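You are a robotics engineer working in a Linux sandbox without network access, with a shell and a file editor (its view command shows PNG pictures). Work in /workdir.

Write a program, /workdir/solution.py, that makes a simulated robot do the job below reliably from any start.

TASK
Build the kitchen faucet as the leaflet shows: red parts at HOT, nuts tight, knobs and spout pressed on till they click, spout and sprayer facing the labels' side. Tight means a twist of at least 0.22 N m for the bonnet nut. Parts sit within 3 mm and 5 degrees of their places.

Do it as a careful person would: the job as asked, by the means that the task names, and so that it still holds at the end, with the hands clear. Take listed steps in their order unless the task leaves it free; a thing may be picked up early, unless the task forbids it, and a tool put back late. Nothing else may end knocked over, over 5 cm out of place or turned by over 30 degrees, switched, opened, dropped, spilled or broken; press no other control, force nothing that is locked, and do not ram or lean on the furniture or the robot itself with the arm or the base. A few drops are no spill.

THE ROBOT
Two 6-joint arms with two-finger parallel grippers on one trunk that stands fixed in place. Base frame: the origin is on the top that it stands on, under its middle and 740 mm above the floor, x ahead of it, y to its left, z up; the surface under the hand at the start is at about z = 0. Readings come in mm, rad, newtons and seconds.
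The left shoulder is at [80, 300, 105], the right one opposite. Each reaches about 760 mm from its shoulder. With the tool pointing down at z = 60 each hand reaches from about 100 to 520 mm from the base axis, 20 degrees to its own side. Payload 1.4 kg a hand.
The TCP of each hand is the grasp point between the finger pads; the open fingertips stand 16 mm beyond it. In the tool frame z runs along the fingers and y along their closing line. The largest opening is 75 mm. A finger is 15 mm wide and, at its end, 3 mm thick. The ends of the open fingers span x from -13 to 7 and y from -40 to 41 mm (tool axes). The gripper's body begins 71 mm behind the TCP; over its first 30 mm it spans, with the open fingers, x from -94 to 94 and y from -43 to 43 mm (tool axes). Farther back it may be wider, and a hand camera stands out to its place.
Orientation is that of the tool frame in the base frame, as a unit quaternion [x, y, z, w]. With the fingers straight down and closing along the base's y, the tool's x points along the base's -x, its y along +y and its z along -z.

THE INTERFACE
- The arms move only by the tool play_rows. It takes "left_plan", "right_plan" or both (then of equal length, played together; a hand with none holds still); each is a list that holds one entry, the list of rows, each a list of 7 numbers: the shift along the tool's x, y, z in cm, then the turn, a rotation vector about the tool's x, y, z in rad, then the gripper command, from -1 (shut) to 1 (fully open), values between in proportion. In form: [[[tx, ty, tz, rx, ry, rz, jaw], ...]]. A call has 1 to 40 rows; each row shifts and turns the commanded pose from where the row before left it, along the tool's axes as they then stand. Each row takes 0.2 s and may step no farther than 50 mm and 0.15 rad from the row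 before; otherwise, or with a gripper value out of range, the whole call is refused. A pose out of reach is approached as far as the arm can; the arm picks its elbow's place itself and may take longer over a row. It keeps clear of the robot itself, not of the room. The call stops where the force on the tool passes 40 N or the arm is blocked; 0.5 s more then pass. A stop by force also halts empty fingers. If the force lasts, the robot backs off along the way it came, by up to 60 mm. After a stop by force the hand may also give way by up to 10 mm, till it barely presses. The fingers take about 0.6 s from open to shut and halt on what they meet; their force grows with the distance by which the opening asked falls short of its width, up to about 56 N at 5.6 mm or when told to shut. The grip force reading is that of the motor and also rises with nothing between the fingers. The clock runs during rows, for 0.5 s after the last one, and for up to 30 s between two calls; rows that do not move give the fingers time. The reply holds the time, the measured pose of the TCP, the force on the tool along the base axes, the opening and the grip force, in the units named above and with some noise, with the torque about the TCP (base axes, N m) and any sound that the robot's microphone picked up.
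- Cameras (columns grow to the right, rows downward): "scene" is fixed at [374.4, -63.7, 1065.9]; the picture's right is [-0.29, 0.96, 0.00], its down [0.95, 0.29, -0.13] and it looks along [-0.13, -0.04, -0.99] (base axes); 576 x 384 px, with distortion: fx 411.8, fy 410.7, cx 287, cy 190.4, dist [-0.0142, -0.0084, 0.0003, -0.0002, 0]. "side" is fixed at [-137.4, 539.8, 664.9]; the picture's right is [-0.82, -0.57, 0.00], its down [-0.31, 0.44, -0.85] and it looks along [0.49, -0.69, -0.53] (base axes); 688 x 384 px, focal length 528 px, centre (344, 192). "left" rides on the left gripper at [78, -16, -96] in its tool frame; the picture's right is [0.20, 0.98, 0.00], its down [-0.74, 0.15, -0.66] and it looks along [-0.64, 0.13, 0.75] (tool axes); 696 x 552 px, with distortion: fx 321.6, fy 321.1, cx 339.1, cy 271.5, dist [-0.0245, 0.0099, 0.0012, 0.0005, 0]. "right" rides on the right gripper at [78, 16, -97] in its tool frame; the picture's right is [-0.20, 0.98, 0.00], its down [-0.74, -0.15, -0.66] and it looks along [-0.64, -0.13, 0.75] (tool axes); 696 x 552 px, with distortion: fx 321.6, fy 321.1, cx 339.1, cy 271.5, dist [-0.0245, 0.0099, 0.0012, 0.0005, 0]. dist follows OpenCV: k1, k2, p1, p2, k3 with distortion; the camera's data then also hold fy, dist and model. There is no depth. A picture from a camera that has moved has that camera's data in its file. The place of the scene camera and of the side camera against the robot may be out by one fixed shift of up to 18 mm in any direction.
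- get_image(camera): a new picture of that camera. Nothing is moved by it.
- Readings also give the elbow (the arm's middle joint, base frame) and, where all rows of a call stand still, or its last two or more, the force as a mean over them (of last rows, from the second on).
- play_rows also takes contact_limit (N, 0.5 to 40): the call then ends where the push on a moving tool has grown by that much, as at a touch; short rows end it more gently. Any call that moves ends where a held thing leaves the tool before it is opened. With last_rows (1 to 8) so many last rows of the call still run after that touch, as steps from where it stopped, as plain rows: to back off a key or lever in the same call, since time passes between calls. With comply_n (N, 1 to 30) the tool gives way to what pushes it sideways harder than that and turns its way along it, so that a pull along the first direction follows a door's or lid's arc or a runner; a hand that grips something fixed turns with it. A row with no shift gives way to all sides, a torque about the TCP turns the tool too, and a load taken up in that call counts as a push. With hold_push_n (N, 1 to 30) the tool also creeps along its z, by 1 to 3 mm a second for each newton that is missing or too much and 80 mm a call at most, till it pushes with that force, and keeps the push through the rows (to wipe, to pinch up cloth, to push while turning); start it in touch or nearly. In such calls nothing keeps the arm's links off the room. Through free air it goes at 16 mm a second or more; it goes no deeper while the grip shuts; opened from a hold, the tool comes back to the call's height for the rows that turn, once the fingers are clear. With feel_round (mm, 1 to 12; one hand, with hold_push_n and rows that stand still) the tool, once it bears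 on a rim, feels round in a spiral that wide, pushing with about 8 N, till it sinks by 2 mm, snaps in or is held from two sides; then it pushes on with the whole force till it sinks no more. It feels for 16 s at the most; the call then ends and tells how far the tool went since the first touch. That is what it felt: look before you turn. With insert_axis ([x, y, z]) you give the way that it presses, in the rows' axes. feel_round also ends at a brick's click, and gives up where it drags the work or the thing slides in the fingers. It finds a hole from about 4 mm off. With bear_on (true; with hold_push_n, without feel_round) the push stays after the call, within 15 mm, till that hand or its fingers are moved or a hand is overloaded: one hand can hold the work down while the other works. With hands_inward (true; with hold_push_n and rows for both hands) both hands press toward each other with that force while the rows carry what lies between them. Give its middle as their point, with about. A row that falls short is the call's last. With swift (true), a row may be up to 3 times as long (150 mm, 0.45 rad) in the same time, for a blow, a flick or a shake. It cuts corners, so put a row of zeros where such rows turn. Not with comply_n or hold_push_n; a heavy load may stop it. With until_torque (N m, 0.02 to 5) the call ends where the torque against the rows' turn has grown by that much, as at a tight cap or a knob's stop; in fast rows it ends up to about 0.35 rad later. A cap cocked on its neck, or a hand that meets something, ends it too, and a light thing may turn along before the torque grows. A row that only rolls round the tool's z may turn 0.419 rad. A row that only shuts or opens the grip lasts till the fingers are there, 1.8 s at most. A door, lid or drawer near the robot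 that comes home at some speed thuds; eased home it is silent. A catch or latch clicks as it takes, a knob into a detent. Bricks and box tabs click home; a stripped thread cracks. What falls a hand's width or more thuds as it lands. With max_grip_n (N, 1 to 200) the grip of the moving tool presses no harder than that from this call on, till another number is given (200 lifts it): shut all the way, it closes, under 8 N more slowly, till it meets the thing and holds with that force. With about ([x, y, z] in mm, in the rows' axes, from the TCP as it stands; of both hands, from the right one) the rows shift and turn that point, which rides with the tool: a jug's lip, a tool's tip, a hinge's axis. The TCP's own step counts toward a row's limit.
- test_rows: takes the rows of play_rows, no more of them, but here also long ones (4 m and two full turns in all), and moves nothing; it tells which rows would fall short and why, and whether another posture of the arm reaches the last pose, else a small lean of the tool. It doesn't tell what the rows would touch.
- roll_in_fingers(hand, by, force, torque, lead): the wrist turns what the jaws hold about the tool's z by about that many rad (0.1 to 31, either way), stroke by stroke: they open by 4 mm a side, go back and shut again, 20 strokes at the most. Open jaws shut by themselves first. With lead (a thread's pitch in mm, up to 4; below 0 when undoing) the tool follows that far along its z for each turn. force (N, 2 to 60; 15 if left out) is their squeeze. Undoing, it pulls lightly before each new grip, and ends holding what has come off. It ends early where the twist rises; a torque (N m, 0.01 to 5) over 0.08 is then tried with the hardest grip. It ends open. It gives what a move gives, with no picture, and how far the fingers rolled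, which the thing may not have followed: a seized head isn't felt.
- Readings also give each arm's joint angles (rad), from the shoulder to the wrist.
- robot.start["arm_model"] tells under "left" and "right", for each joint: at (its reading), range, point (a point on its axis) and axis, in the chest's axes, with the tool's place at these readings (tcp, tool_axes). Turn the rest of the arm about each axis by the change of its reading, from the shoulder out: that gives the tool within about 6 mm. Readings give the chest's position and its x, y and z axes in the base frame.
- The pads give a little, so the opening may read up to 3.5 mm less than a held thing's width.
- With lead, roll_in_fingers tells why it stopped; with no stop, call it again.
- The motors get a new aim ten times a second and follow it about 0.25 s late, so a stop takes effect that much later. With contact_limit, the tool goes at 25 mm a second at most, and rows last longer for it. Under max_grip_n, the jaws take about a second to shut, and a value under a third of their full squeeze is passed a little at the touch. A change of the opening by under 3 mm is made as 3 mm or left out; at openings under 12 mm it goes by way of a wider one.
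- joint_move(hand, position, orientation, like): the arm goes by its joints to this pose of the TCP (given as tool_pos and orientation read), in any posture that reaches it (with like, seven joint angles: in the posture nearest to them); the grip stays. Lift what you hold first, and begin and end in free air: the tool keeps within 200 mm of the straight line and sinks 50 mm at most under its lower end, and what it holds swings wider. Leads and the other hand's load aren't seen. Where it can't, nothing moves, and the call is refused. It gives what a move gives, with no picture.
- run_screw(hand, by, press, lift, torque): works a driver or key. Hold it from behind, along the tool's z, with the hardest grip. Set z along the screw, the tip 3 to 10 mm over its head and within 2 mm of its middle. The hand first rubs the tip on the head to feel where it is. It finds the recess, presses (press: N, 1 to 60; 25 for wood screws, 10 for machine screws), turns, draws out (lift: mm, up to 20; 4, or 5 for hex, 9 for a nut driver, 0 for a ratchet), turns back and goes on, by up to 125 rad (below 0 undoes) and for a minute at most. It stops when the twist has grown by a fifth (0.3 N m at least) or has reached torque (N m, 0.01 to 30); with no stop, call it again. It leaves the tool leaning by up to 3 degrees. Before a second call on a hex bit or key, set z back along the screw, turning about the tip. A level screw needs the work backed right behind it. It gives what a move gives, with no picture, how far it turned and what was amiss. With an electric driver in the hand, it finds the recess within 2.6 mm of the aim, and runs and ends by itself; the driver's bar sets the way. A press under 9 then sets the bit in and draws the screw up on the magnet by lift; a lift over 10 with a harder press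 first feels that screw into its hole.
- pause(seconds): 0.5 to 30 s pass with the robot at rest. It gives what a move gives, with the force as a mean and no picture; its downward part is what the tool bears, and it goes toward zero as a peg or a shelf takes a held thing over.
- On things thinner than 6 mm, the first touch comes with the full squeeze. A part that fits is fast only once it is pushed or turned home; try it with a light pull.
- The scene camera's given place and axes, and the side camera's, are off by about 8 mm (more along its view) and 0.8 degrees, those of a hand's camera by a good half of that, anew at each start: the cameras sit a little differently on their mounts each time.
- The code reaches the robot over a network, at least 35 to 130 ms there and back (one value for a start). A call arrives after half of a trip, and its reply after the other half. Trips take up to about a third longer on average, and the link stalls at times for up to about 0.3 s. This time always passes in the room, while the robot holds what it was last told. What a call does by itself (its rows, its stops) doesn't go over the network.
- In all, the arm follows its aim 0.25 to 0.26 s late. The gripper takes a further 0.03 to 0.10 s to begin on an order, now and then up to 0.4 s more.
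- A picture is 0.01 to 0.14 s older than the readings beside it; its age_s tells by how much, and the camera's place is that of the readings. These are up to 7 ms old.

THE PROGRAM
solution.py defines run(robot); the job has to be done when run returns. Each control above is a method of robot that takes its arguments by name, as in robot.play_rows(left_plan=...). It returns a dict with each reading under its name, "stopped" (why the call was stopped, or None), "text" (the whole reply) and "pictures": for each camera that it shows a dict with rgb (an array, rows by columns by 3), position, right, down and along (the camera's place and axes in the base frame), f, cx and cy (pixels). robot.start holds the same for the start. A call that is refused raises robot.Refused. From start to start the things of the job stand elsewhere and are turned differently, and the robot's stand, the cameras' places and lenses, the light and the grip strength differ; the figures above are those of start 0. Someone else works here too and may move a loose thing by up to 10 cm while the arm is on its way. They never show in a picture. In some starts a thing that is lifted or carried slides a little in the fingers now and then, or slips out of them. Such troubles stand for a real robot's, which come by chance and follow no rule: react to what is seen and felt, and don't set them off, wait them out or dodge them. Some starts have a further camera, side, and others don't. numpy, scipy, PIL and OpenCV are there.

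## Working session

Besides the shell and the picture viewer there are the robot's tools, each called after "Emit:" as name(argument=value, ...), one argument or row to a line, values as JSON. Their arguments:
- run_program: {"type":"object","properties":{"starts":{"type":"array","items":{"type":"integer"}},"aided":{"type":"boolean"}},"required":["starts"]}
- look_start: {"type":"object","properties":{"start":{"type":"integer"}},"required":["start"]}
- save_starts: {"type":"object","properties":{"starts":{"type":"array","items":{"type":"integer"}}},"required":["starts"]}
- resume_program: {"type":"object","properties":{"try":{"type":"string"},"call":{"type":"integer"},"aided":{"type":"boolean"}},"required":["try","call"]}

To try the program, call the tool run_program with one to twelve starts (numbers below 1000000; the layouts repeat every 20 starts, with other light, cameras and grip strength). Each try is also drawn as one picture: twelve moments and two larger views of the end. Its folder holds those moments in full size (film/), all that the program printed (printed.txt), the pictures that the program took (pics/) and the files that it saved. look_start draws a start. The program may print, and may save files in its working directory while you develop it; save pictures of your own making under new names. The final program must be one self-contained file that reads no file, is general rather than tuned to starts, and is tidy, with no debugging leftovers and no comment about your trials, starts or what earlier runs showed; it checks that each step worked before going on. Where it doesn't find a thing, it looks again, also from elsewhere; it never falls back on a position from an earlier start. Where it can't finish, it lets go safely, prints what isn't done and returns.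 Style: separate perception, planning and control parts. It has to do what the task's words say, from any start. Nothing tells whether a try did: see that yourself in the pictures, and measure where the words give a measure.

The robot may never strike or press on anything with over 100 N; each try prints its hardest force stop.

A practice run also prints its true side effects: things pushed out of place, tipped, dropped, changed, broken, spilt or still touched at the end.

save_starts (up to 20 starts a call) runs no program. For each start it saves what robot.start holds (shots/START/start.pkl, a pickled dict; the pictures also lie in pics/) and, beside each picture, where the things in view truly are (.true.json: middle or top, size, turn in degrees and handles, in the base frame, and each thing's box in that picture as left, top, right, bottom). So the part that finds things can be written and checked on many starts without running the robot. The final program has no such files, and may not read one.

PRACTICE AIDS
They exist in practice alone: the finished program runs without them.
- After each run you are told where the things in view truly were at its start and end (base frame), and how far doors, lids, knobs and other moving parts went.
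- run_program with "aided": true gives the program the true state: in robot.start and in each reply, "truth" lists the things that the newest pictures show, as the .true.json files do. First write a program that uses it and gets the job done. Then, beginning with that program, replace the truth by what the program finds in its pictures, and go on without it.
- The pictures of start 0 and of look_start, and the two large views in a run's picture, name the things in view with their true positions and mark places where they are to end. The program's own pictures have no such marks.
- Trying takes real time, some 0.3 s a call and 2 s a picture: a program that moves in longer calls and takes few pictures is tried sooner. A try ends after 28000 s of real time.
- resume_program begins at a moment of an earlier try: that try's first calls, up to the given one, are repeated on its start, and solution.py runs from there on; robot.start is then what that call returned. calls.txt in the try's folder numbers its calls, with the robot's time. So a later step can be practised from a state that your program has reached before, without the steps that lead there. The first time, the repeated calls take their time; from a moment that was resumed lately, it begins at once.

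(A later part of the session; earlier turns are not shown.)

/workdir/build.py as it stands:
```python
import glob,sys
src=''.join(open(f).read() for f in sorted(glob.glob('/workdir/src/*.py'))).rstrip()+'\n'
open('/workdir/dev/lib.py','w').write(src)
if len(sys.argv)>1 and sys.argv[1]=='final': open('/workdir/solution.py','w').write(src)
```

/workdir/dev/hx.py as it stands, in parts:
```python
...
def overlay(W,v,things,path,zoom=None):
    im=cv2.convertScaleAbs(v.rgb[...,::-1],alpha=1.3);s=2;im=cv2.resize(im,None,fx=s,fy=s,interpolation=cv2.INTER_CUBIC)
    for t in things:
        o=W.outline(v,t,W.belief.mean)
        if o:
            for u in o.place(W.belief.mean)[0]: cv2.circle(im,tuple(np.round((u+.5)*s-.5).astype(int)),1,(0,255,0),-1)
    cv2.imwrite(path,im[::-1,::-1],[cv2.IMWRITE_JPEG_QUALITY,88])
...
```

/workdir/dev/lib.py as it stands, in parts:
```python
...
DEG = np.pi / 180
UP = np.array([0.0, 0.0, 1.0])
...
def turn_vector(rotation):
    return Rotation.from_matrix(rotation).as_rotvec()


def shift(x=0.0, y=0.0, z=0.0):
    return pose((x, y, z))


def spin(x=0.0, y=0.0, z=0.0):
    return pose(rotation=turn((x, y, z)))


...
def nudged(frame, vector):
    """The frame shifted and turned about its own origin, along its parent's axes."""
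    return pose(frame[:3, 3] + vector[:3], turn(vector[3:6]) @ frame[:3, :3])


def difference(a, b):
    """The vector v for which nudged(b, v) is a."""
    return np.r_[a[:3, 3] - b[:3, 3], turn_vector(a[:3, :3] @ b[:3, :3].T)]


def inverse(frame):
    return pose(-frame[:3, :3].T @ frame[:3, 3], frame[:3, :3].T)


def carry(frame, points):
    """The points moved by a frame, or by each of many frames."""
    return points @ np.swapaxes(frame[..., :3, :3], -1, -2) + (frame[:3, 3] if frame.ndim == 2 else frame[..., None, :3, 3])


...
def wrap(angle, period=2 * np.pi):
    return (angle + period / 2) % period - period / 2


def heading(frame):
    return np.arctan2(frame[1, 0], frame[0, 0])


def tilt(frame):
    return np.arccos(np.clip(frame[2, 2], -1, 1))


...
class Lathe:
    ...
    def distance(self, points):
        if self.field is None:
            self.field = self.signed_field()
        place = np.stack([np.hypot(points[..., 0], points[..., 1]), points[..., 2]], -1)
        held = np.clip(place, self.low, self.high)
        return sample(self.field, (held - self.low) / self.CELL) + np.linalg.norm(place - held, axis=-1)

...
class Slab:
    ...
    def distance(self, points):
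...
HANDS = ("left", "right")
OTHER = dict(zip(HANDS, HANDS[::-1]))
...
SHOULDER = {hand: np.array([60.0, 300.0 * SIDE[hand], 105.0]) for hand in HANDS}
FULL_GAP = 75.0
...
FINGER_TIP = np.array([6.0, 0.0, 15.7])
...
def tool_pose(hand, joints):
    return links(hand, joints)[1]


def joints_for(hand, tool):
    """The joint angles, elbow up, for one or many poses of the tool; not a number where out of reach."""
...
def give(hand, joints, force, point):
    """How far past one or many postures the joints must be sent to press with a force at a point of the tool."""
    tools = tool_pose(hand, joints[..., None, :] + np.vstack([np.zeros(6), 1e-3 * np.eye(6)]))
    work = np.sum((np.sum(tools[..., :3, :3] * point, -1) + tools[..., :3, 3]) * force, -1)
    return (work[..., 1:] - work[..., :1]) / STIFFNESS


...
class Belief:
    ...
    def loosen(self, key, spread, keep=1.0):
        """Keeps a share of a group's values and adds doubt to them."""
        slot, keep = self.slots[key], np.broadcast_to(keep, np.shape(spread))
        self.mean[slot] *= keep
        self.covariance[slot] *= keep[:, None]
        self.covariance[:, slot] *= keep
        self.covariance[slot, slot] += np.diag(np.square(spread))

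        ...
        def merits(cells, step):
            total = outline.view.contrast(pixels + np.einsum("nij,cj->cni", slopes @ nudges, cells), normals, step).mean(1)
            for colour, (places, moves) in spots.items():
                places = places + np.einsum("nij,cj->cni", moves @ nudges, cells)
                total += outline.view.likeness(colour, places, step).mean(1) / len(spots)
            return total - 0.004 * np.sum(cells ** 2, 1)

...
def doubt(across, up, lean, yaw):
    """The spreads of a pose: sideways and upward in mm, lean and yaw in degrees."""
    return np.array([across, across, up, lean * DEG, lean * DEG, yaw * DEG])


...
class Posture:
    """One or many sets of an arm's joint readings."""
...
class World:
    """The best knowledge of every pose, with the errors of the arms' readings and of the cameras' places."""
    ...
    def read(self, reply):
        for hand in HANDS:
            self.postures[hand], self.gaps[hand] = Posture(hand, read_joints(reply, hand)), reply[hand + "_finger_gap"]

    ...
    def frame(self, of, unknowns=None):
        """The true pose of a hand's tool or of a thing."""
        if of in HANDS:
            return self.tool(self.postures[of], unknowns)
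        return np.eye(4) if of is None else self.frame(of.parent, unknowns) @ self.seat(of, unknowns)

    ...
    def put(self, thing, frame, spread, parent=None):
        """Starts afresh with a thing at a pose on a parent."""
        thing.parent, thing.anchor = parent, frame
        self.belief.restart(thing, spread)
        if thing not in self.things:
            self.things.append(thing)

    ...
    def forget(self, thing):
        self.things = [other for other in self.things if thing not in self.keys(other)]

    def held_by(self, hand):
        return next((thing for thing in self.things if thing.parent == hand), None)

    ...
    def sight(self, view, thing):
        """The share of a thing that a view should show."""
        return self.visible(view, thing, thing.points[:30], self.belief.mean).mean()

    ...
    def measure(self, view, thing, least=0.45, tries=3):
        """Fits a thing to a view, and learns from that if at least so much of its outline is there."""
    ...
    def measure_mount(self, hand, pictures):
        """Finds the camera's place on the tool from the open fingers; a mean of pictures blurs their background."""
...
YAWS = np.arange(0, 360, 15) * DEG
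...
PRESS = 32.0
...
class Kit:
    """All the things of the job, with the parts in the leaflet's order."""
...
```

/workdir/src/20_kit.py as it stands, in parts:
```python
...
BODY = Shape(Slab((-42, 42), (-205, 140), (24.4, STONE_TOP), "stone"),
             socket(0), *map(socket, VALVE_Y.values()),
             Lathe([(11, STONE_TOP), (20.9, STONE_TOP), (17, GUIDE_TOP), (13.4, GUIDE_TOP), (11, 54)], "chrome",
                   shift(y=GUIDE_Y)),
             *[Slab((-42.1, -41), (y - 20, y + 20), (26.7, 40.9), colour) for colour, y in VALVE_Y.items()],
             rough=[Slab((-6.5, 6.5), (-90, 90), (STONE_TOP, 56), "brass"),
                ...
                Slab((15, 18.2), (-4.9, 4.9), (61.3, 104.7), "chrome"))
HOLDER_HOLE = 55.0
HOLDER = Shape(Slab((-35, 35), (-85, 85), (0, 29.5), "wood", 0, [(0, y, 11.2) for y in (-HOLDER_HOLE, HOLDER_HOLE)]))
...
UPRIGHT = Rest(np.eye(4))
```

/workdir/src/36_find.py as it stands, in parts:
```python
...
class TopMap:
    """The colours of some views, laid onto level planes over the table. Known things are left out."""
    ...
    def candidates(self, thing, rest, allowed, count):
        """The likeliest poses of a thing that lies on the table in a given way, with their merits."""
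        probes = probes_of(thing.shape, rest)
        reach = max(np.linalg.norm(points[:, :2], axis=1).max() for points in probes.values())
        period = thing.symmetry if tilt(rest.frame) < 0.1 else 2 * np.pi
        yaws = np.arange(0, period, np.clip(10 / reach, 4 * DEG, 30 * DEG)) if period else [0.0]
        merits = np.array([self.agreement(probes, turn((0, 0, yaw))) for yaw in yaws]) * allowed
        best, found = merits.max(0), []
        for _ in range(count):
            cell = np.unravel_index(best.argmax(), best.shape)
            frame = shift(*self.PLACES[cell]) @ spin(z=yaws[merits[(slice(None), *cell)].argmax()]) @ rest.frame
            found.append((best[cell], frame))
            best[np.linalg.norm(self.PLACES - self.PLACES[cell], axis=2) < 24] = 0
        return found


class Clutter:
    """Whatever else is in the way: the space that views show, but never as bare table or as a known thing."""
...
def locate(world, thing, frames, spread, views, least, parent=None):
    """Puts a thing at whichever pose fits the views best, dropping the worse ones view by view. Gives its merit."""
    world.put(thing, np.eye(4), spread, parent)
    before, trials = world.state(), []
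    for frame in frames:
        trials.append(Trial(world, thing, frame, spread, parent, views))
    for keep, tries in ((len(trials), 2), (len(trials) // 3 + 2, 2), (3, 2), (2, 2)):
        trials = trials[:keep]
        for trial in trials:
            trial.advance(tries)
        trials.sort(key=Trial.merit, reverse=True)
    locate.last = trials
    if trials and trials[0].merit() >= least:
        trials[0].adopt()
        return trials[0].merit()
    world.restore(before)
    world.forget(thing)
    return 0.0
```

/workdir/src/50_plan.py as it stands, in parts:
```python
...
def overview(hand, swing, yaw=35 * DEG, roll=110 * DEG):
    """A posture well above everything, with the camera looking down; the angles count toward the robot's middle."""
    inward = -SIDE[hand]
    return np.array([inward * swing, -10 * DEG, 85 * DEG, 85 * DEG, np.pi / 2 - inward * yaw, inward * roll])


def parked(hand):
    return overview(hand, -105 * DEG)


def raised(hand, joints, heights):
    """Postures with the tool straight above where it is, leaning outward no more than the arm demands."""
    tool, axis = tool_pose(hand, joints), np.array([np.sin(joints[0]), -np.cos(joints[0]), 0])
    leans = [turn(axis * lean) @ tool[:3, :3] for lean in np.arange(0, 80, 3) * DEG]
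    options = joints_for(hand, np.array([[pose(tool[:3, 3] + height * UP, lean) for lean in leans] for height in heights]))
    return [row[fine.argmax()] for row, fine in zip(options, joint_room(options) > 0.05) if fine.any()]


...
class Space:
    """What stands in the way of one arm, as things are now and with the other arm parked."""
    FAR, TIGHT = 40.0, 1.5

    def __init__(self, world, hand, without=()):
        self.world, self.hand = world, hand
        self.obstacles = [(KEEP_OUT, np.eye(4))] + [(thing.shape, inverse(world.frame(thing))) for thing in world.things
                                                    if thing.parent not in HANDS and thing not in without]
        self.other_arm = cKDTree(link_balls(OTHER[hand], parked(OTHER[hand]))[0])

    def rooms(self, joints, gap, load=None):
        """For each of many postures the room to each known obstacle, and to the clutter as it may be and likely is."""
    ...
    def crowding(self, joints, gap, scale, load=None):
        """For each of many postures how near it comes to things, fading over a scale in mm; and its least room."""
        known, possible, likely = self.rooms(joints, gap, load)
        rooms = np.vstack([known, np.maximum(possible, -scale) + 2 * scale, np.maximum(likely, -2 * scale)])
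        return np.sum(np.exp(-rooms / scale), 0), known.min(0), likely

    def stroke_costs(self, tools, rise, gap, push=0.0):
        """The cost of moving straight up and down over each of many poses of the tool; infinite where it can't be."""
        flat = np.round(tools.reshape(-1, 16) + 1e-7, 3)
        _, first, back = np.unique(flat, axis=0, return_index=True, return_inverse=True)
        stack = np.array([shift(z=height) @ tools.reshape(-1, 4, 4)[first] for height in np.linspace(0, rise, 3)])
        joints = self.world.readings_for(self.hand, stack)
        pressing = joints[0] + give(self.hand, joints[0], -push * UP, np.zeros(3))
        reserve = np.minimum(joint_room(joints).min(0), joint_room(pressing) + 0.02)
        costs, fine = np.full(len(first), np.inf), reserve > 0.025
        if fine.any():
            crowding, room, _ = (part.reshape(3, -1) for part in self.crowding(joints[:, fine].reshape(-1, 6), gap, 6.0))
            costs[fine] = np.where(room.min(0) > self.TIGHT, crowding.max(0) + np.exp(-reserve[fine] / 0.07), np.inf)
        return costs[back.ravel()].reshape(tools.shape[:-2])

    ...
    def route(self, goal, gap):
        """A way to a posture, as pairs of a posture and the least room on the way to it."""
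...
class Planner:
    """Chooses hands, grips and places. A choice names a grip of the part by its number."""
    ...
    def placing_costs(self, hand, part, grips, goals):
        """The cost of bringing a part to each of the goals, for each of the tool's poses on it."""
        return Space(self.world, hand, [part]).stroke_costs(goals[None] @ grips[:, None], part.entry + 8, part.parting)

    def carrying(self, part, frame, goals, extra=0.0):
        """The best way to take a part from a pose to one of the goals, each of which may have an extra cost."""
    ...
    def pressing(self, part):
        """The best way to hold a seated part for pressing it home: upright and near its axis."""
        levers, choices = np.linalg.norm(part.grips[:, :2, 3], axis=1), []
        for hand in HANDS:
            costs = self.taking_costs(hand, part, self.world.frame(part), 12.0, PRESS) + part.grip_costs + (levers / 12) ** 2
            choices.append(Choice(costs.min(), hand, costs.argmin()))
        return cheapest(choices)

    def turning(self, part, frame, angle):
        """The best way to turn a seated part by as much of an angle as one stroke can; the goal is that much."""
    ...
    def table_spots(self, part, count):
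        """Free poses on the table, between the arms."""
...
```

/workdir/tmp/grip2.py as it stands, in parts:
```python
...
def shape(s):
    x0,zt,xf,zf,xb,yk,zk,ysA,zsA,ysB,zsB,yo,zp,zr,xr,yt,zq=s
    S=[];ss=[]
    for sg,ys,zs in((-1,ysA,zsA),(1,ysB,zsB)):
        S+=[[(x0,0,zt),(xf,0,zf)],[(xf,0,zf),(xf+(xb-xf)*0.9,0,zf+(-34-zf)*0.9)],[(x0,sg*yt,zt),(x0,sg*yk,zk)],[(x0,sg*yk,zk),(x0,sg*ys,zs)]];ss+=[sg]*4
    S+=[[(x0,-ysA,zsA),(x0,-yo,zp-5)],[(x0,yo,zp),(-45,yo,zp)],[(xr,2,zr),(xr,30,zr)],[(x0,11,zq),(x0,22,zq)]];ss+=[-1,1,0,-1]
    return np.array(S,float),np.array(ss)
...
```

```bash
cd /workdir && python3 - <<'EOF'
s=open('/workdir/src/50_plan.py').read()
s=s.replace('''fine = np.full(len(first), np.inf), reserve > 0.025''','''fine = np.full(len(first), np.inf), reserve > -0.005''')
s=s.replace('''            costs[fine] = np.where(room.min(0) > self.TIGHT, crowding.max(0) + np.exp(-reserve[fine] / 0.07), np.inf)
''','''            risky = (reserve[fine] < 0.03) | (room.min(0) < 1.5)
            costs[fine] = np.where(room.min(0) > -2, crowding.max(0) + np.exp(-reserve[fine] / 0.07) + 6 * risky, np.inf)
''').replace("    FAR, TIGHT = 40.0, 1.5\n","    FAR = 40.0\n")
s=s.replace('''def raised(hand''','''def survey_postures(hand, number):
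    """Where a hand looks from in a survey; every other survey looks from elsewhere. It ends parked."""
    across, along_ = ((30,), (40, 5, -30, -65)) if hand == "left" else ((-30, 10, 50), (30, -5, -40, -75))
    yaw, roll, offset = ((35, 110, 0), (45, 75, -17))[number % 2]
    return [overview(hand, (swing + offset) * DEG, sign * yaw * DEG, sign * roll * DEG)
            for sign, swings in ((-1, across), (1, along_)) for swing in swings] + [parked(hand)]


def raised(hand''').replace("across, along_ =","outward, inward =").replace("((-1, across), (1, along_))","((-1, outward), (1, inward))")
open('/workdir/src/50_plan.py','w').write(s)

s=open('/workdir/src/36_find.py').read()
s=s.replace("    locate.last = trials\n","")
s+='''

class Finder:
    """Finds the kit's things in the views of a survey."""
    LEAST = 0.33

    def __init__(self, world, kit):
        self.world, self.kit = world, kit
        reach = np.min([np.linalg.norm(TopMap.PLACES - SHOULDER[hand][:2], axis=2) for hand in HANDS], 0)
        self.allowed = (reach < 680) & (TopMap.PLACES[..., 0] > -10)

    def holes(self):
        """The poses of a thing that stands in a free hole of the holder."""
        if self.kit.holder not in self.world.things:
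            return []
        taken = [self.world.frame(thing)[:2, 3] for thing in self.world.things if thing is not self.kit.holder]
        frames = [self.world.frame(self.kit.holder) @ shift(y=y, z=HOLDER_FLOOR) for y in (-HOLDER_HOLE, HOLDER_HOLE)]
        return [frame for frame in frames if all(np.linalg.norm(frame[:2, 3] - place) > 25 for place in taken)]

    def find(self, thing, views, last=()):
        """Looks for a thing where its colours show, where it may stand in the holder, and where it last was."""
        kit, spread = self.kit, doubt(6, 0.05, 0.05, 5)
        frames = [] if thing is kit.spout else TopMap(self.world, views).candidates(thing, UPRIGHT, self.allowed, 5)
        if thing is kit.body:
            frames = frames[:3] + [frame @ shift(y=2 * BODY.middle[1]) @ spin(z=np.pi) for frame in frames[:2]]
            spread = doubt(15, 0.05, 0.05, 4)
        elif thing in (kit.spout, kit.sprayer):
            frames = [frame @ spin(z=yaw) for frame in frames + self.holes() for yaw in YAWS[::6]]
            spread = doubt(5, 1, 0.5, 8) if thing is kit.spout else doubt(5, 0.5, 0.05, 25)
        elif thing in kit.cartridges:
            spread = doubt(6, 0.05, 0.05, 30)
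        return locate(self.world, thing, frames + list(last), spread, views, self.LEAST)

    def take_stock(self, views):
        """Finds the body, once, and anew all that lies loose; then maps what else is in the way."""
        world, kit = self.world, self.kit
        order = [kit.body, kit.holder, kit.spout, kit.plate, *kit.knobs, kit.sprayer, *kit.cartridges, *kit.nuts, kit.ring]
        last = {thing: [world.frame(thing)] for thing in order[1:] if thing in world.things and thing.parent is None}
        for thing in last:
            world.forget(thing)
        for view in views if kit.body in world.things else ():
            world.measure(view, kit.body)
        for thing in order:
            if thing not in world.things:
                self.find(thing, views, last.get(thing, ()))
        world.clutter = Clutter(TopMap(world, views), world)
'''
s=s.replace("found.append((best[cell], frame))","found.append(frame)").replace("that lies on the table in a given way, with their merits.","that lies on the table in a given way.")
open('/workdir/src/36_find.py','w').write(s)
s=open('/workdir/src/20_kit.py').read()
s=s.replace("HOLDER_HOLE = 55.0","HOLDER_HOLE, HOLDER_FLOOR = 55.0, 6.5")
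open('/workdir/src/20_kit.py','w').write(s)
EOF
cat > src/60_arm.py <<'EOF'


# ======================================================================================
# Control: one arm
# ======================================================================================

class Mishap(Exception):
    """A step did not go as it should."""


def between(start, end, stride):
    """Poses on the straight way to the end, a row apart."""
    change = difference(end, start)
    count = int(np.ceil(max(np.linalg.norm(change[:3]) / stride, np.linalg.norm(change[3:]) / 0.14, 1e-6)))
    return [nudged(start, change * (k + 1) / count) for k in range(count)]


class Arm:
    """Turns true poses into rows, allowing for the joints' softness and friction, and keeps the world up to date."""
    WIGGLE = np.outer([16, -13, 10, -7, 4, -2, 0], [1, 1, -1, 1, 1, 1]) * 1e-3
    DRAG = np.array([3, 5, 9, 8, 4, 4]) * 1e-3

    def __init__(self, robot, world, hand):
        self.robot, self.world, self.hand = robot, world, hand
        self.command, self.opening, self.reply = self.reading(), FULL_GAP, robot.start
        self.trim, self.borne, self.snapped = np.zeros(6), 0.0, False

    def reading(self):
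        return tool_pose(self.hand, self.world.joints(self.hand))

    def pose(self):
        return self.world.frame(self.hand)

    def gap(self):
        return self.world.gaps[self.hand]

    def twist(self):
        """The size of the torque about the upright."""
        return abs(self.reply[self.hand + "_wrist_torque"][2])

    def biased(self, joints, push=0.0):
        """The angles to ask for, so that the joints rest at these, bearing the load and pushing it down."""
        load = self.world.held_by(self.hand)
        seat, middle = (self.world.seat(load), load.shape.middle) if load else (np.eye(4), np.zeros(3))
        return (joints + self.trim + give(self.hand, joints, self.borne * UP, carry(seat, middle))
                + give(self.hand, joints, -push * UP, seat[:3, 3]))

    def miss(self, target):
        return self.readings_for(target) - self.world.joints(self.hand)

    def readings_for(self, targets):
        joints = self.world.readings_for(self.hand, targets)
        if not np.isfinite(joints).all():
            raise Mishap("a pose is out of reach")
        return joints

    def play(self, poses, **options):
        """Sends commanded poses as rows. Tells whether they ran to the end, and not into a limit that was asked for."""
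        jaw = float(np.clip(2 * self.opening / FULL_GAP - 1, -1, 1))
        poses = [step for a, b in zip([self.command, *poses], poses) for step in between(a, b, 48.0)]
        for first in range(0, len(poses), 40):
            way = [self.command] + poses[first:first + 40]
            steps = [inverse(a) @ b for a, b in zip(way, way[1:])]
            rows = [[*map(float, step[:3, 3] / 10), *map(float, turn_vector(step[:3, :3])), jaw] for step in steps]
            self.reply = self.robot.play_rows(**{self.hand + "_plan": [rows]}, **options)
            self.world.read(self.reply)
            self.command, text = way[-1], self.reply["text"]
            self.snapped |= "snap" in text
            if "on the row's line" in text:
                passed = [p for a, b in zip(way, way[1:]) for p in between(a, b, 0.25)]
                self.command = min(passed, key=lambda p: np.linalg.norm((p - self.reading())[:3, 3]))
            elif self.reply["stopped"]:
                self.command = self.reading()
            if self.reply["stopped"]:
                if "asked" not in text:
                    raise Mishap(self.reply["stopped"])
                return False
        return True

    def follow(self, postures, strides=None):
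        """Goes through postures by the joints, starting and ending each leg gently."""
        self.trim = np.zeros(6)
        aims, poses = [joints_for(self.hand, self.command)] + [self.biased(joints) for joints in postures], []
        for start, end, stride in zip(aims, aims[1:], strides or [45.0] * len(postures)):
            fine = tool_pose(self.hand, np.linspace(start, end, 21))
            steps = np.array([difference(b, a) for a, b in zip(fine, fine[1:])])
            rows = 20 * np.max([np.linalg.norm(steps[:, :3], axis=1), 320 * np.linalg.norm(steps[:, 3:], axis=1)]) / stride
            paces = np.cumsum([0.5] + [1.0] * max(0, int(np.ceil(rows - 0.75))) + [0.25])
            poses += list(tool_pose(self.hand, start + np.outer(paces / paces[-1], end - start)))
        self.play(poses)

    def trace(self, targets, push=0.0, **options):
        """Goes through true poses, a row each, leading the joints against their friction."""
        joints = self.readings_for(np.array(targets))
        moves = joints - np.vstack([self.world.joints(self.hand), joints[:-1]])
        leads = self.DRAG * np.clip(moves * min(len(joints), 5) / 0.02, -1, 1)
        return self.play(list(tool_pose(self.hand, self.biased(joints, push) + leads)), **options)

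    def line(self, target, stride=15.0, push=0.0, **options):
        return self.trace(between(self.pose(), target, stride), push, **options)

    def feel_to(self, target, limit=7.0):
        """Goes straight toward a true pose until something is in the way; gives the distance that is left."""
        left = np.inf
        while True:
            arrived = self.line(target, 8.0, contact_limit=limit)
            before, left = left, np.linalg.norm((self.pose() - target)[:3, 3])
            if arrived or before - left < 1:
                return left

    def settle(self, target, tolerance=1.0):
        """Comes to rest at a true pose in free air. A fading wiggle frees the joints from their friction."""
        for _ in range(3):
            if np.linalg.norm(difference(self.pose(), target) * [1, 1, 0.4, 50, 50, 50]) < tolerance:
                break
            self.play(list(tool_pose(self.hand, self.biased(self.readings_for(target)) + self.WIGGLE)))
            self.trim += 0.6 * self.miss(target)

    def bear_down(self, push):
        """Stays where it is and pushes straight down; with no push, it takes the strain off the joints."""
        self.play(between(self.command, tool_pose(self.hand, self.biased(self.world.joints(self.hand), push)), 8.0))

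    def set_opening(self, opening, force=200.0):
        self.opening = opening
        self.play([self.command], max_grip_n=force)

    def picture(self):
        return self.robot.get_image(camera=self.hand)["pictures"][self.hand]

    def look(self):
        return self.world.view(self.hand, self.picture())
EOF
cat > src/70_job.py <<'EOF'


# ======================================================================================
# Control: looking, taking and setting down
# ======================================================================================

class Handler:
    """Moves parts with whichever arm suits, one arm at a time."""
    HOLD_DOUBT = np.array([1.5, 0.6, 1.5, 1.2 * DEG, 2 * DEG, 1.5 * DEG])

    def __init__(self, robot, kit):
        self.world, self.kit = World(robot.start), kit
        self.arms = {hand: Arm(robot, self.world, hand) for hand in HANDS}
        self.finder, self.planner = Finder(self.world, kit), Planner(self.world)
        self.surveys, self.stale = 0, True

    def travel(self, arm, goal, opening=None):
        opening = arm.opening if opening is None else opening
        postures, rooms = zip(*Space(self.world, arm.hand).route(goal, max(arm.gap(), opening)))
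        if min(rooms) < -8:
            raise Mishap("there is no free way")
        arm.opening = opening
        arm.follow(postures, [np.clip(15 + room, 15, 45) for room in rooms])

    def park(self, hand):
        if np.abs(self.world.joints(hand) - parked(hand)).max() > 0.1:
            self.travel(self.arms[hand], parked(hand), None if self.world.held_by(hand) else FULL_GAP)

    def use(self, hand):
        self.park(OTHER[hand])
        return self.arms[hand]

    def survey(self):
        """Looks over the whole table with both hands' cameras."""
        views, first = [], self.surveys == 0
        for hand in sorted(HANDS, key=lambda hand: np.abs(self.world.joints(hand) - parked(hand)).max() < 0.1):
            arm, postures, pictures = self.arms[hand], survey_postures(hand, self.surveys), []
            if first:
                arm.follow(raised(hand, self.world.joints(hand), (80, 160, 230)))
            else:
                self.travel(arm, postures[0], FULL_GAP)
            for posture in postures:
                arm.follow([posture])
                pictures.append(arm.picture())
            if first:
                self.world.measure_mount(hand, pictures)
            views += [self.world.view(hand, picture) for picture in pictures]
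        self.finder.take_stock(views)
        self.surveys, self.stale = self.surveys + 1, False

    def watch(self, arm, focus=None):
        """Takes a picture and measures what is held, the thing of interest and what is near the hand."""
        world, view, held = self.world, arm.look(), self.world.held_by(arm.hand)
        if held:
            self.refit(view, held, self.HOLD_DOUBT / 2, self.HOLD_DOUBT * [4, 1, 4, 2, 6, 3])
        for thing in sorted(world.things, key=lambda thing: (thing is not self.kit.body, thing.parent is None)):
            near = thing.shape.distance(carry(inverse(world.frame(thing)), arm.pose()[None, :3, 3]), 200)[0] < 170
            if near and thing not in (held, focus) and world.sight(view, thing) > 0.2:
                if thing.parent is None and thing is not self.kit.body:
                    world.belief.loosen(thing, doubt(1, 0, 0, 1))
                world.measure(view, thing)
        if focus:
            self.refit(view, focus, doubt(2, 0, 0, 2), doubt(12, 0.5, 0.5, 15))
        return view

    def refit(self, view, thing, *spreads):
        """Measures a thing that has to be in a view, allowing it more and more to have moved."""
        for spread in spreads:
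            self.world.belief.loosen(thing, spread)
            if self.world.measure(view, thing, 0.4, 4).support >= 0.4:
                return
        self.stale = True
        raise Mishap(f"the {thing.name} is not where it was")

    def over(self, arm, part, tool):
        """Postures that lead straight up from a pose of the tool until the fingers are clear of a part."""
        top = carry(self.world.frame(part), part.points)[:, 2].max()
        height = max(top + 18 - carry(tool, FINGER_TIP)[2], 30)
        return raised(arm.hand, arm.readings_for(tool), np.linspace(0, height, int(height / 30) + 2)[1:])

    def reach(self, part, plan, offset=np.eye(4)):
        """Brings the open jaws round a part as a plan chooses; the plan is made anew after a look from above."""
        def target():
            return self.world.frame(part) @ offset @ part.approaches[choice.grip]

        choice = plan()
        for _ in range(3):
            if not np.isfinite(choice.cost):
                raise Mishap(f"no hand gets at the {part.name}")
            arm = self.use(choice.hand)
            self.travel(arm, self.over(arm, part, target())[-1], part.opening)
            self.watch(arm, part)
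            before, fresh = target(), plan()
            choice = fresh if np.isfinite(fresh.cost) else choice
            if choice.hand == arm.hand and np.linalg.norm(difference(target(), before)[3:]) < 20 * DEG:
                break
        arm = self.use(choice.hand)
        way = self.over(arm, part, target())
        self.travel(arm, way[-1])
        for joints in way[-2::-1]:
            arm.line(self.world.tool(Posture(arm.hand, joints)))
        hover = self.world.tool(Posture(arm.hand, way[0])) @ inverse(target())
        arm.settle(hover @ target(), 1.5)
        self.watch(arm, part)
        arm.settle(hover @ target(), 1.2)
        self.planner.shunned.append((arm.hand, part, target()))
        if arm.feel_to(target()) > 4:
            raise Mishap(f"the fingers met something at the {part.name}")
        return arm, choice

    def close_on(self, arm, part, force=200.0):
        arm.set_opening(0, force)
        if abs(arm.gap() - part.width) > 4:
            raise Mishap(f"the jaws missed the {part.name}")

    def take(self, part, plan):
        """Grips a part; from then on it rides with the hand."""
        arm, choice = self.reach(part, plan)
        self.close_on(arm, part)
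        self.planner.shunned.pop()
        hold = inverse(arm.pose()) @ self.world.frame(part)
        self.world.put(part, shift(y=-(hold @ part.grips[choice.grip])[1, 3]) @ hold, self.HOLD_DOUBT, arm.hand)
        return arm, choice

    def lift(self, arm, part):
        arm.borne = part.weight
        arm.line(shift(z=part.rise) @ arm.pose(), 6.0)
        if abs(arm.gap() - part.width) > 4:
            raise Mishap(f"the {part.name} slipped out")
        self.watch(arm)

    def set_down(self, arm, part, parent, goals, extra=0.0):
        """Lowers the held part into the handiest of some poses on a parent; gives that pose."""
        world = self.world
        holds = inverse(world.seat(part))[None]
        costs = self.planner.placing_costs(arm.hand, part, holds, world.frame(parent) @ goals)[0] + extra
        if not np.isfinite(costs.min()):
            raise Mishap(f"the {part.name} can't be set down as it is held")
        goal = goals[costs.argmin()]

        def tool(height, error=np.eye(4)):
            return shift(z=height) @ world.frame(parent) @ goal @ error @ inverse(world.seat(part))

        def height():
            return (inverse(world.frame(parent) @ goal) @ world.frame(part))[2, 3]

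        self.travel(arm, raised(arm.hand, arm.readings_for(tool(part.entry + 8)), (0, 16))[-1])
        self.watch(arm)
        for _ in range(3):
            arm.line(tool(part.entry + 6))
            for tolerance in (1.2, 0.7):
                arm.settle(tool(part.entry + 6), tolerance)
                self.watch(arm)
            arm.settle(tool(part.entry + 6), 0.7)
            for radius in (0, 4, 6, 8):
                if radius:
                    arm.trace([tool(height(), error) for error in stirring(part, radius)], 3.0)
                arm.feel_to(tool(-2))
                if height() < 2:
                    return goal
        raise Mishap(f"the {part.name} does not go into its place")

    def let_go(self, arm, part, parent):
        """Leaves the held part on a parent, and draws the fingers up clear of it."""
        arm.borne = 0.0
        arm.bear_down(0.0)
        self.world.put(part, inverse(self.world.frame(parent)) @ self.world.frame(part),
                       doubt(1.5, 2, 2, 3) if parent else doubt(2, 0.05, 0.05, 3), parent)
        if parent is None:
            part.anchor = shift(*part.anchor[:2, 3]) @ spin(z=heading(part.anchor))
        self.withdraw(arm, part)

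    def withdraw(self, arm, part):
        arm.set_opening(part.parting)
        for joints in self.over(arm, part, arm.pose()):
            arm.line(self.world.tool(Posture(arm.hand, joints)), 10.0)
        arm.set_opening(FULL_GAP)
        self.watch(arm, part)


def stirring(part, radius):
    """Small errors of pose that lead a part round a circle and rock it about its axis, and back to the middle."""
    angles = np.linspace(0, 4 * np.pi, 17)
    sizes, rock = np.clip(np.sin(angles / 4) * 1.5, 0, 1), (radius - 2.5) / np.linalg.norm(part.points[:, :2], axis=1).max()
    return [shift(*(size * radius * np.array([np.cos(angle), np.sin(angle)]))) @ spin(z=rock * np.sin(angle / 2))
            for angle, size in zip(angles, sizes)]


# ======================================================================================
# The job
# ======================================================================================

class Builder(Handler):
    """Goes through the leaflet's steps, checking each, and trying it again where it failed."""
    TIGHT = 0.5

    def offset(self, part):
        """How far a part is off its seat: across and up in mm, leaning and turned in rad."""
        error = inverse(self.world.frame(self.kit.body) @ part.seat) @ self.world.frame(part)
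        return np.linalg.norm(error[:2, 3]), error[2, 3], tilt(error), wrap(heading(error), part.symmetry) if part.symmetry else 0.0

    def confirm(self, part, depth=0.0):
        """Checks that a part lies so deep in its seat; from then on it serves as a landmark."""
        across, up, lean, _ = self.offset(part)
        if across > 2.5 or abs(up + depth) > 2.5 or lean > 5 * DEG:
            raise Mishap(f"the {part.name} does not sit right")
        yaw = heading(inverse(self.world.frame(self.kit.body)) @ self.world.frame(part))
        self.world.put(part, part.seat @ shift(z=-depth) @ spin(z=yaw), doubt(0.4, 1, 0.5, 1.5), self.kit.body)

    def seat(self, part):
        """Brings a part onto its seat; by way of the table if no hand can do that at once."""
        world, planner, body = self.world, self.planner, self.kit.body
        goals, extra = part.seat @ part.turns, 0.0
        if not part.stands:
            goals, extra = part.seat @ np.array([spin(z=yaw) for yaw in YAWS]), (YAWS > 0) + 0.3 * np.abs(wrap(YAWS))

        def direct():
            return planner.carrying(part, world.frame(part), world.frame(body) @ goals, extra)

        if part.stands and direct().cost > 5:
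            spots = planner.table_spots(part, 8)
            onward = np.repeat([planner.carrying(part, spot, world.frame(body) @ goals).cost for spot in spots], len(part.turns))
            spots = (spots[:, None] @ part.turns).reshape(-1, 4, 4)

            def relay():
                return planner.carrying(part, world.frame(part), spots, onward)

            if len(spots) and relay().cost + 1 < direct().cost:
                arm, _ = self.take(part, relay)
                self.lift(arm, part)
                self.set_down(arm, part, None, spots, onward)
                self.let_go(arm, part, None)
        arm, _ = self.take(part, direct)
        self.lift(arm, part)
        arm.snapped = False
        self.set_down(arm, part, body, goals, extra)
        self.let_go(arm, part, body)
        self.confirm(part)

    def face(self, part):
        """Swivels a seated part until it faces the labels' side."""
        for _ in range(6):
            if abs(self.offset(part)[3]) < 2.5 * DEG:
                return
            arm, choice = self.take(part, lambda: self.planner.turning(part, self.world.frame(part), -self.offset(part)[3]))
            self.swivel(arm, self.world.frame(part), choice.goal, 0.08)
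            self.let_go(arm, part, self.kit.body)
            self.confirm(part)
        raise Mishap(f"the {part.name} does not face the labels' side")

    def swivel(self, arm, axis, angle, pace, push=0.0, **options):
        """Turns the tool about the z of a frame, by at most pace rad a row."""
        grip = inverse(axis) @ arm.pose()
        angles = np.linspace(0, angle, int(np.ceil(abs(angle) / pace)) + 1)[1:]
        return arm.trace([axis @ spin(z=yaw) @ grip for yaw in angles], push, **options)

    def tighten(self, nut):
        """Screws a nut down, stroke by stroke, until the twist shows it tight."""
        world = self.world
        nut.anchor = nut.seat
        offset = shift(z=0.5 - (nut.anchor[2, 3] - nut.seat[2, 3]) - self.kit.NUT_TRAVEL + 1)
        arm, choice = self.reach(nut, lambda: self.planner.turning(nut, world.frame(nut) @ offset, -210 * DEG), offset)
        self.planner.shunned.pop()
        axis = world.frame(self.kit.body) @ nut.seat
        start = world.frame(nut) @ offset @ nut.grips[choice.grip]

        def poses(first, last, pace):
            angles = np.linspace(first, last, int(np.ceil(abs(last - first) / pace)) + 1)[1:]
            return [axis @ spin(z=yaw) @ inverse(axis) @ start for yaw in angles]

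        def angle():
            return wrap(heading(inverse(axis) @ arm.pose() @ inverse(start) @ axis) - choice.goal / 2) + choice.goal / 2

        turned, tight = 0.0, False
        while turned < 12 * np.pi and not tight:
            self.close_on(arm, nut, 30.0)
            if not arm.trace(poses(0, choice.goal, 0.13), 1.5, until_torque=0.2):
                self.close_on(arm, nut)
                for pose_ in poses(angle(), choice.goal, 6 * DEG) if angle() > choice.goal else ():
                    arm.trace([pose_], 1.5)
                    tight = arm.twist() > self.TIGHT
                    if tight:
                        break
            turned -= angle()
            arm.bear_down(0.0)
            if not tight:
                arm.set_opening(nut.opening)
                arm.trace(poses(angle(), 0, 0.13) + [start])
        world.put(nut, nut.seat @ shift(z=-self.kit.NUT_TRAVEL), doubt(0.5, 3, 1, 0.1), self.kit.body)
        self.withdraw(arm, nut)
        self.confirm(nut, self.kit.NUT_TRAVEL)
        if not tight:
            raise Mishap("a bonnet nut does not get tight")

    def press(self, part):
        """Presses a seated part down, harder and harder, until it clicks."""
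        arm, _ = self.take(part, lambda: self.planner.pressing(part))
        arm.snapped = False
        for push in np.linspace(0, PRESS, 6)[1:]:
            if not arm.snapped:
                arm.bear_down(push)
        self.let_go(arm, part, self.kit.body)
        self.confirm(part, self.kit.SNAP_TRAVEL)
        if not arm.snapped:
            raise Mishap(f"the {part.name} does not click")

    def steps(self):
        kit = self.kit
        return ([(self.seat, part) for part in (kit.plate, *kit.cartridges)]
                + [(step, nut) for nut in kit.nuts for step in (self.seat, self.tighten)]
                + [(step, part) for part in kit.knobs for step in (self.seat, self.press)]
                + [(self.seat, kit.ring), (self.seat, kit.spout), (self.face, kit.spout), (self.press, kit.spout),
                   (self.face, kit.spout), (self.seat, kit.sprayer), (self.face, kit.sprayer)])
EOF
cat > dev/dbg.py <<'EOF'
"""dev instrumentation of lib"""
from hx import *
import traceback
LOG=open('log.txt','w');CUR={}
def log(*a): print(f"[{CUR['R'].n} {CUR['R'].last['clock']:.0f}s]",*a,file=LOG,flush=True)
def f1(v): return '['+' '.join('%.1f'%x for x in v)+']'
def pitch_of(T): return round(np.arccos(-T[2,2])/DEG)
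class Rec2(Rec):
    def __getattr__(s,name):
        if name.startswith('__') or name=='r': raise AttributeError(name)
        def f(**k):
            r=getattr(s.r,name)(**k);s.n+=1
            if r.get('truth'): s.truth=r['truth']
            if name!='get_image':
                s.last=r;e=extra(r)
                if e: log('  >>',' | '.join(e)[:260])
            return r
        return f
def wrap_(cls,name,after=None,before=None):
    o=getattr(cls,name)
    def f(s,*a,**k):
        b=before(s,*a,**k) if before else None
        r=o(s,*a,**k)
        if after: after(s,r,b,*a,**k)
        return r
    setattr(cls,name,f)
FITS=[]
def m_before(W,v,t,*a,**k): return inverse(W.frame(v.posture.hand))@W.frame(t)
def m_after(W,r,b,v,t,*a,**k):
    F=inverse(W.frame(v.posture.hand))@W.frame(t);d=difference(F,b);FITS.append((t,f'{t.name} {r.support:.2f}/{r.share:.1f} {np.linalg.norm(d[:3]):.1f}mm {np.linalg.norm(d[3:])/DEG:.1f}d'))
wrap_(World,'measure',m_after,m_before)
_watch=Handler.watch
def watch(s,arm,focus=None):
    FITS.clear();look=arm.look;got=[]
    arm.look=lambda:(got.append(look()),got[0])[1]
    try: return _watch(s,arm,focus)
    finally:
        del arm.look
        log('   see',arm.hand[0],'; '.join(x for _,x in FITS))
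        if got: overlay(s.world,got[0],[t for t in dict.fromkeys(t for t,_ in FITS) if t in s.world.things],'o%04d.jpg'%CUR['R'].n)
Handler.watch=watch
def stock(s,r,b,views):
    log('stock',' | '.join(f'{t.name} {f1(s.world.frame(t)[:2,3])} {heading(s.world.frame(t))/DEG:.0f}' for t in s.world.things if t.parent is None))
    miss=[t.name for t in [s.kit.body,s.kit.holder]+s.kit.parts if t not in s.world.things]
    if miss: log('MISSING',miss)
wrap_(Finder,'take_stock',stock)
MER=[]
wrap_(Finder,'find',lambda s,r,b,t,*a:log('  find',t.name,round(r,2)) if r<.5 else None)
def reached(s,r,b,part,plan,offset=np.eye(4)):
    arm,c=r;T=s.world.frame(part)@offset@part.approaches[c.grip];log(' reached',part.name,arm.hand,'cost %.1f'%c.cost,'pitch',pitch_of(T),'head %.0f'%(wrap(heading(T)+np.pi)/DEG),'goal',c.goal,'miss',f1(difference(arm.pose(),T)[:3]))
wrap_(Handler,'reach',reached)
wrap_(Handler,'close_on',lambda s,r,b,arm,part,*a:log('  gap',arm.gap(),arm.reply[arm.hand+'_finger_force']))
def felt(a,r,b,T,*x,**k):
    d=difference(a.pose(),T);log('  felt',f1(d[:3]),f1(d[3:]/DEG),'F',a.reply[a.hand+'_force'])
wrap_(Arm,'feel_to',felt)
def settled(a,r,b,T,*x):
    if CUR['R'].n>b: d=difference(a.pose(),T);log('  settled x%d'%(CUR['R'].n-b),f1(d[:3]),f1(d[3:]/DEG))
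wrap_(Arm,'settle',settled,lambda *a:CUR['R'].n)
wrap_(Arm,'bear_down',lambda a,r,b,p:log('  bear %.0f'%p,'moved',f1(difference(a.pose(),b)[:3]),f1(difference(a.pose(),b)[3:]/DEG),'F',a.reply[a.hand+'_force'],'T',a.reply[a.hand+'_wrist_torque']),lambda a,p:a.pose())
_tw=Arm.twist
def twist(a): r=_tw(a);log('  twist',r,'head %.1f'%(heading(a.pose())/DEG),'lag %.1f'%(difference(a.command,a.reading())[5]/DEG));return r
Arm.twist=twist
wrap_(Builder,'confirm',None,lambda s,p,d=0:log(' confirm',p.name,'depth',d,f1(np.array(s.offset(p))/[1,1,DEG,DEG])))
wrap_(Space,'route',lambda s,r,b,*a:log('  route',s.hand[0],[round(float(x[1])) for x in r],'%.1fs'%(time.process_time()-b)),lambda *a:time.process_time())
def checkpoint(B,i):
    R=CUR['R']
    for a in B.arms.values(): a.robot=None
    pickle.dump((R.n,i,B),open(f'ck{i:02d}.pkl','wb'))
    for a in B.arms.values(): a.robot=R
def begin(robot,ck=None):
    if ck:
        n,i,B=pickle.load(open(ck,'rb'));R=CUR['R']=Rec2(robot,n)
        for a in B.arms.values(): a.robot=R
        return B,i
    R=CUR['R']=Rec2(robot);return Builder(R,Kit()),0
EOF
cat > solution.py <<'EOF'
import sys; sys.path.insert(0,'/workdir/dev')
from dbg import *
def run(robot):
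    B,i0=begin(robot)
    try:
        if not i0:
            B.survey()
            if B.world.frame(B.kit.nuts[0])[1,3]<B.world.frame(B.kit.nuts[1])[1,3]:
                a,b=B.kit.nuts;a.seat,b.seat=b.seat,a.seat
        for i,(step,part) in list(enumerate(B.steps()))[i0:]:
            checkpoint(B,i);log('STEP',i,step.__name__,part.name);step(part)
        for h in HANDS: B.park(h)
        print('done',CUR['R'].last['clock'])
    except Exception as e:
        log(traceback.format_exc()[-900:]);print('failed',repr(e))
EOF
python3 build.py && python3 -c "
import sys;sys.path.insert(0,'dev');import lib,time
t=time.time();K=lib.Kit();print(time.time()-t,[len(p.grips) for p in K.parts])"
```

```text
0.8003737926483154 [294, 168, 168, 168, 168, 168, 168, 168, 273, 70]
```

Emit:
run_program(
  starts=[5],
)

```text
start 5: the program ran to its end; ended at 215 s after 116 calls; force stops 0; side effects: faucet hot stem is still touched; picture: runs/025_start5/film.png
truly, at the start (base frame, mm): deck plate middle [257.0, -130.0, 13.0], turned 96.0 degrees; red cartridge middle [160.0, -85.0, 27.0], turned -21.0 degrees; blue cartridge middle [165.0, 91.0, 27.0], turned 167.0 degrees; spout ring middle [171.0, -237.0, 8.0], turned -164.0 degrees; side sprayer middle [247.0, -362.0, 60.0], turned -85.0 degrees; bonnet nut middle [239.0, 185.0, 6.0], turned -120.0 degrees; red knob middle [356.0, 99.0, 19.0], turned 84.0 degrees; bonnet nut middle [84.0, 109.0, 6.0], turned 65.0 degrees; blue knob middle [278.0, 96.0, 19.0], turned 105.0 degrees; spout middle [451.0, -342.0, 100.0], turned 177.0 degrees; panel cover middle [345.0, 345.0, 30.0], turned -180.0 degrees; cover rest middle [345.0, 345.0, 9.0], turned -90.0 degrees; parts holder middle [392.0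, -400.0, 15.0], turned -93.0 degrees; faucet leaflet middle [594.0, -23.0, 133.0], turned -86.0 degrees; panel leaflet middle [614.0, 620.0, 133.0], turned -90.0 degrees
truly, at the end (base frame, mm): deck plate middle [374.0, -94.0, 58.0], turned 90.0 degrees; red cartridge middle [375.0, 7.0, 85.0], turned -30.0 degrees; blue cartridge middle [165.0, 91.0, 27.0], turned 167.0 degrees; spout ring middle [171.0, -237.0, 8.0], turned -164.0 degrees; side sprayer middle [247.0, -362.0, 60.0], turned -85.0 degrees; bonnet nut middle [239.0, 185.0, 6.0], turned -120.0 degrees; red knob middle [356.0, 99.0, 19.0], turned 84.0 degrees; bonnet nut middle [84.0, 109.0, 6.0], turned 65.0 degrees; blue knob middle [278.0, 96.0, 19.0], turned 105.0 degrees; spout middle [451.0, -342.0, 100.0], turned 177.0 degrees; faucet leaflet middle [594.0, -23.0, 133.0], turned -86.0 degrees; cover rest middle [345.0, 345.0, 9.0], turned -90.0 degrees; panel cover middle [345.0, 345.0, 30.0], turned -180.0 degrees; parts holder middle [392.0, -400.0, 15.0], turned -93.0 degrees
failed Mishap('the red cartridge does not go into its place')
```

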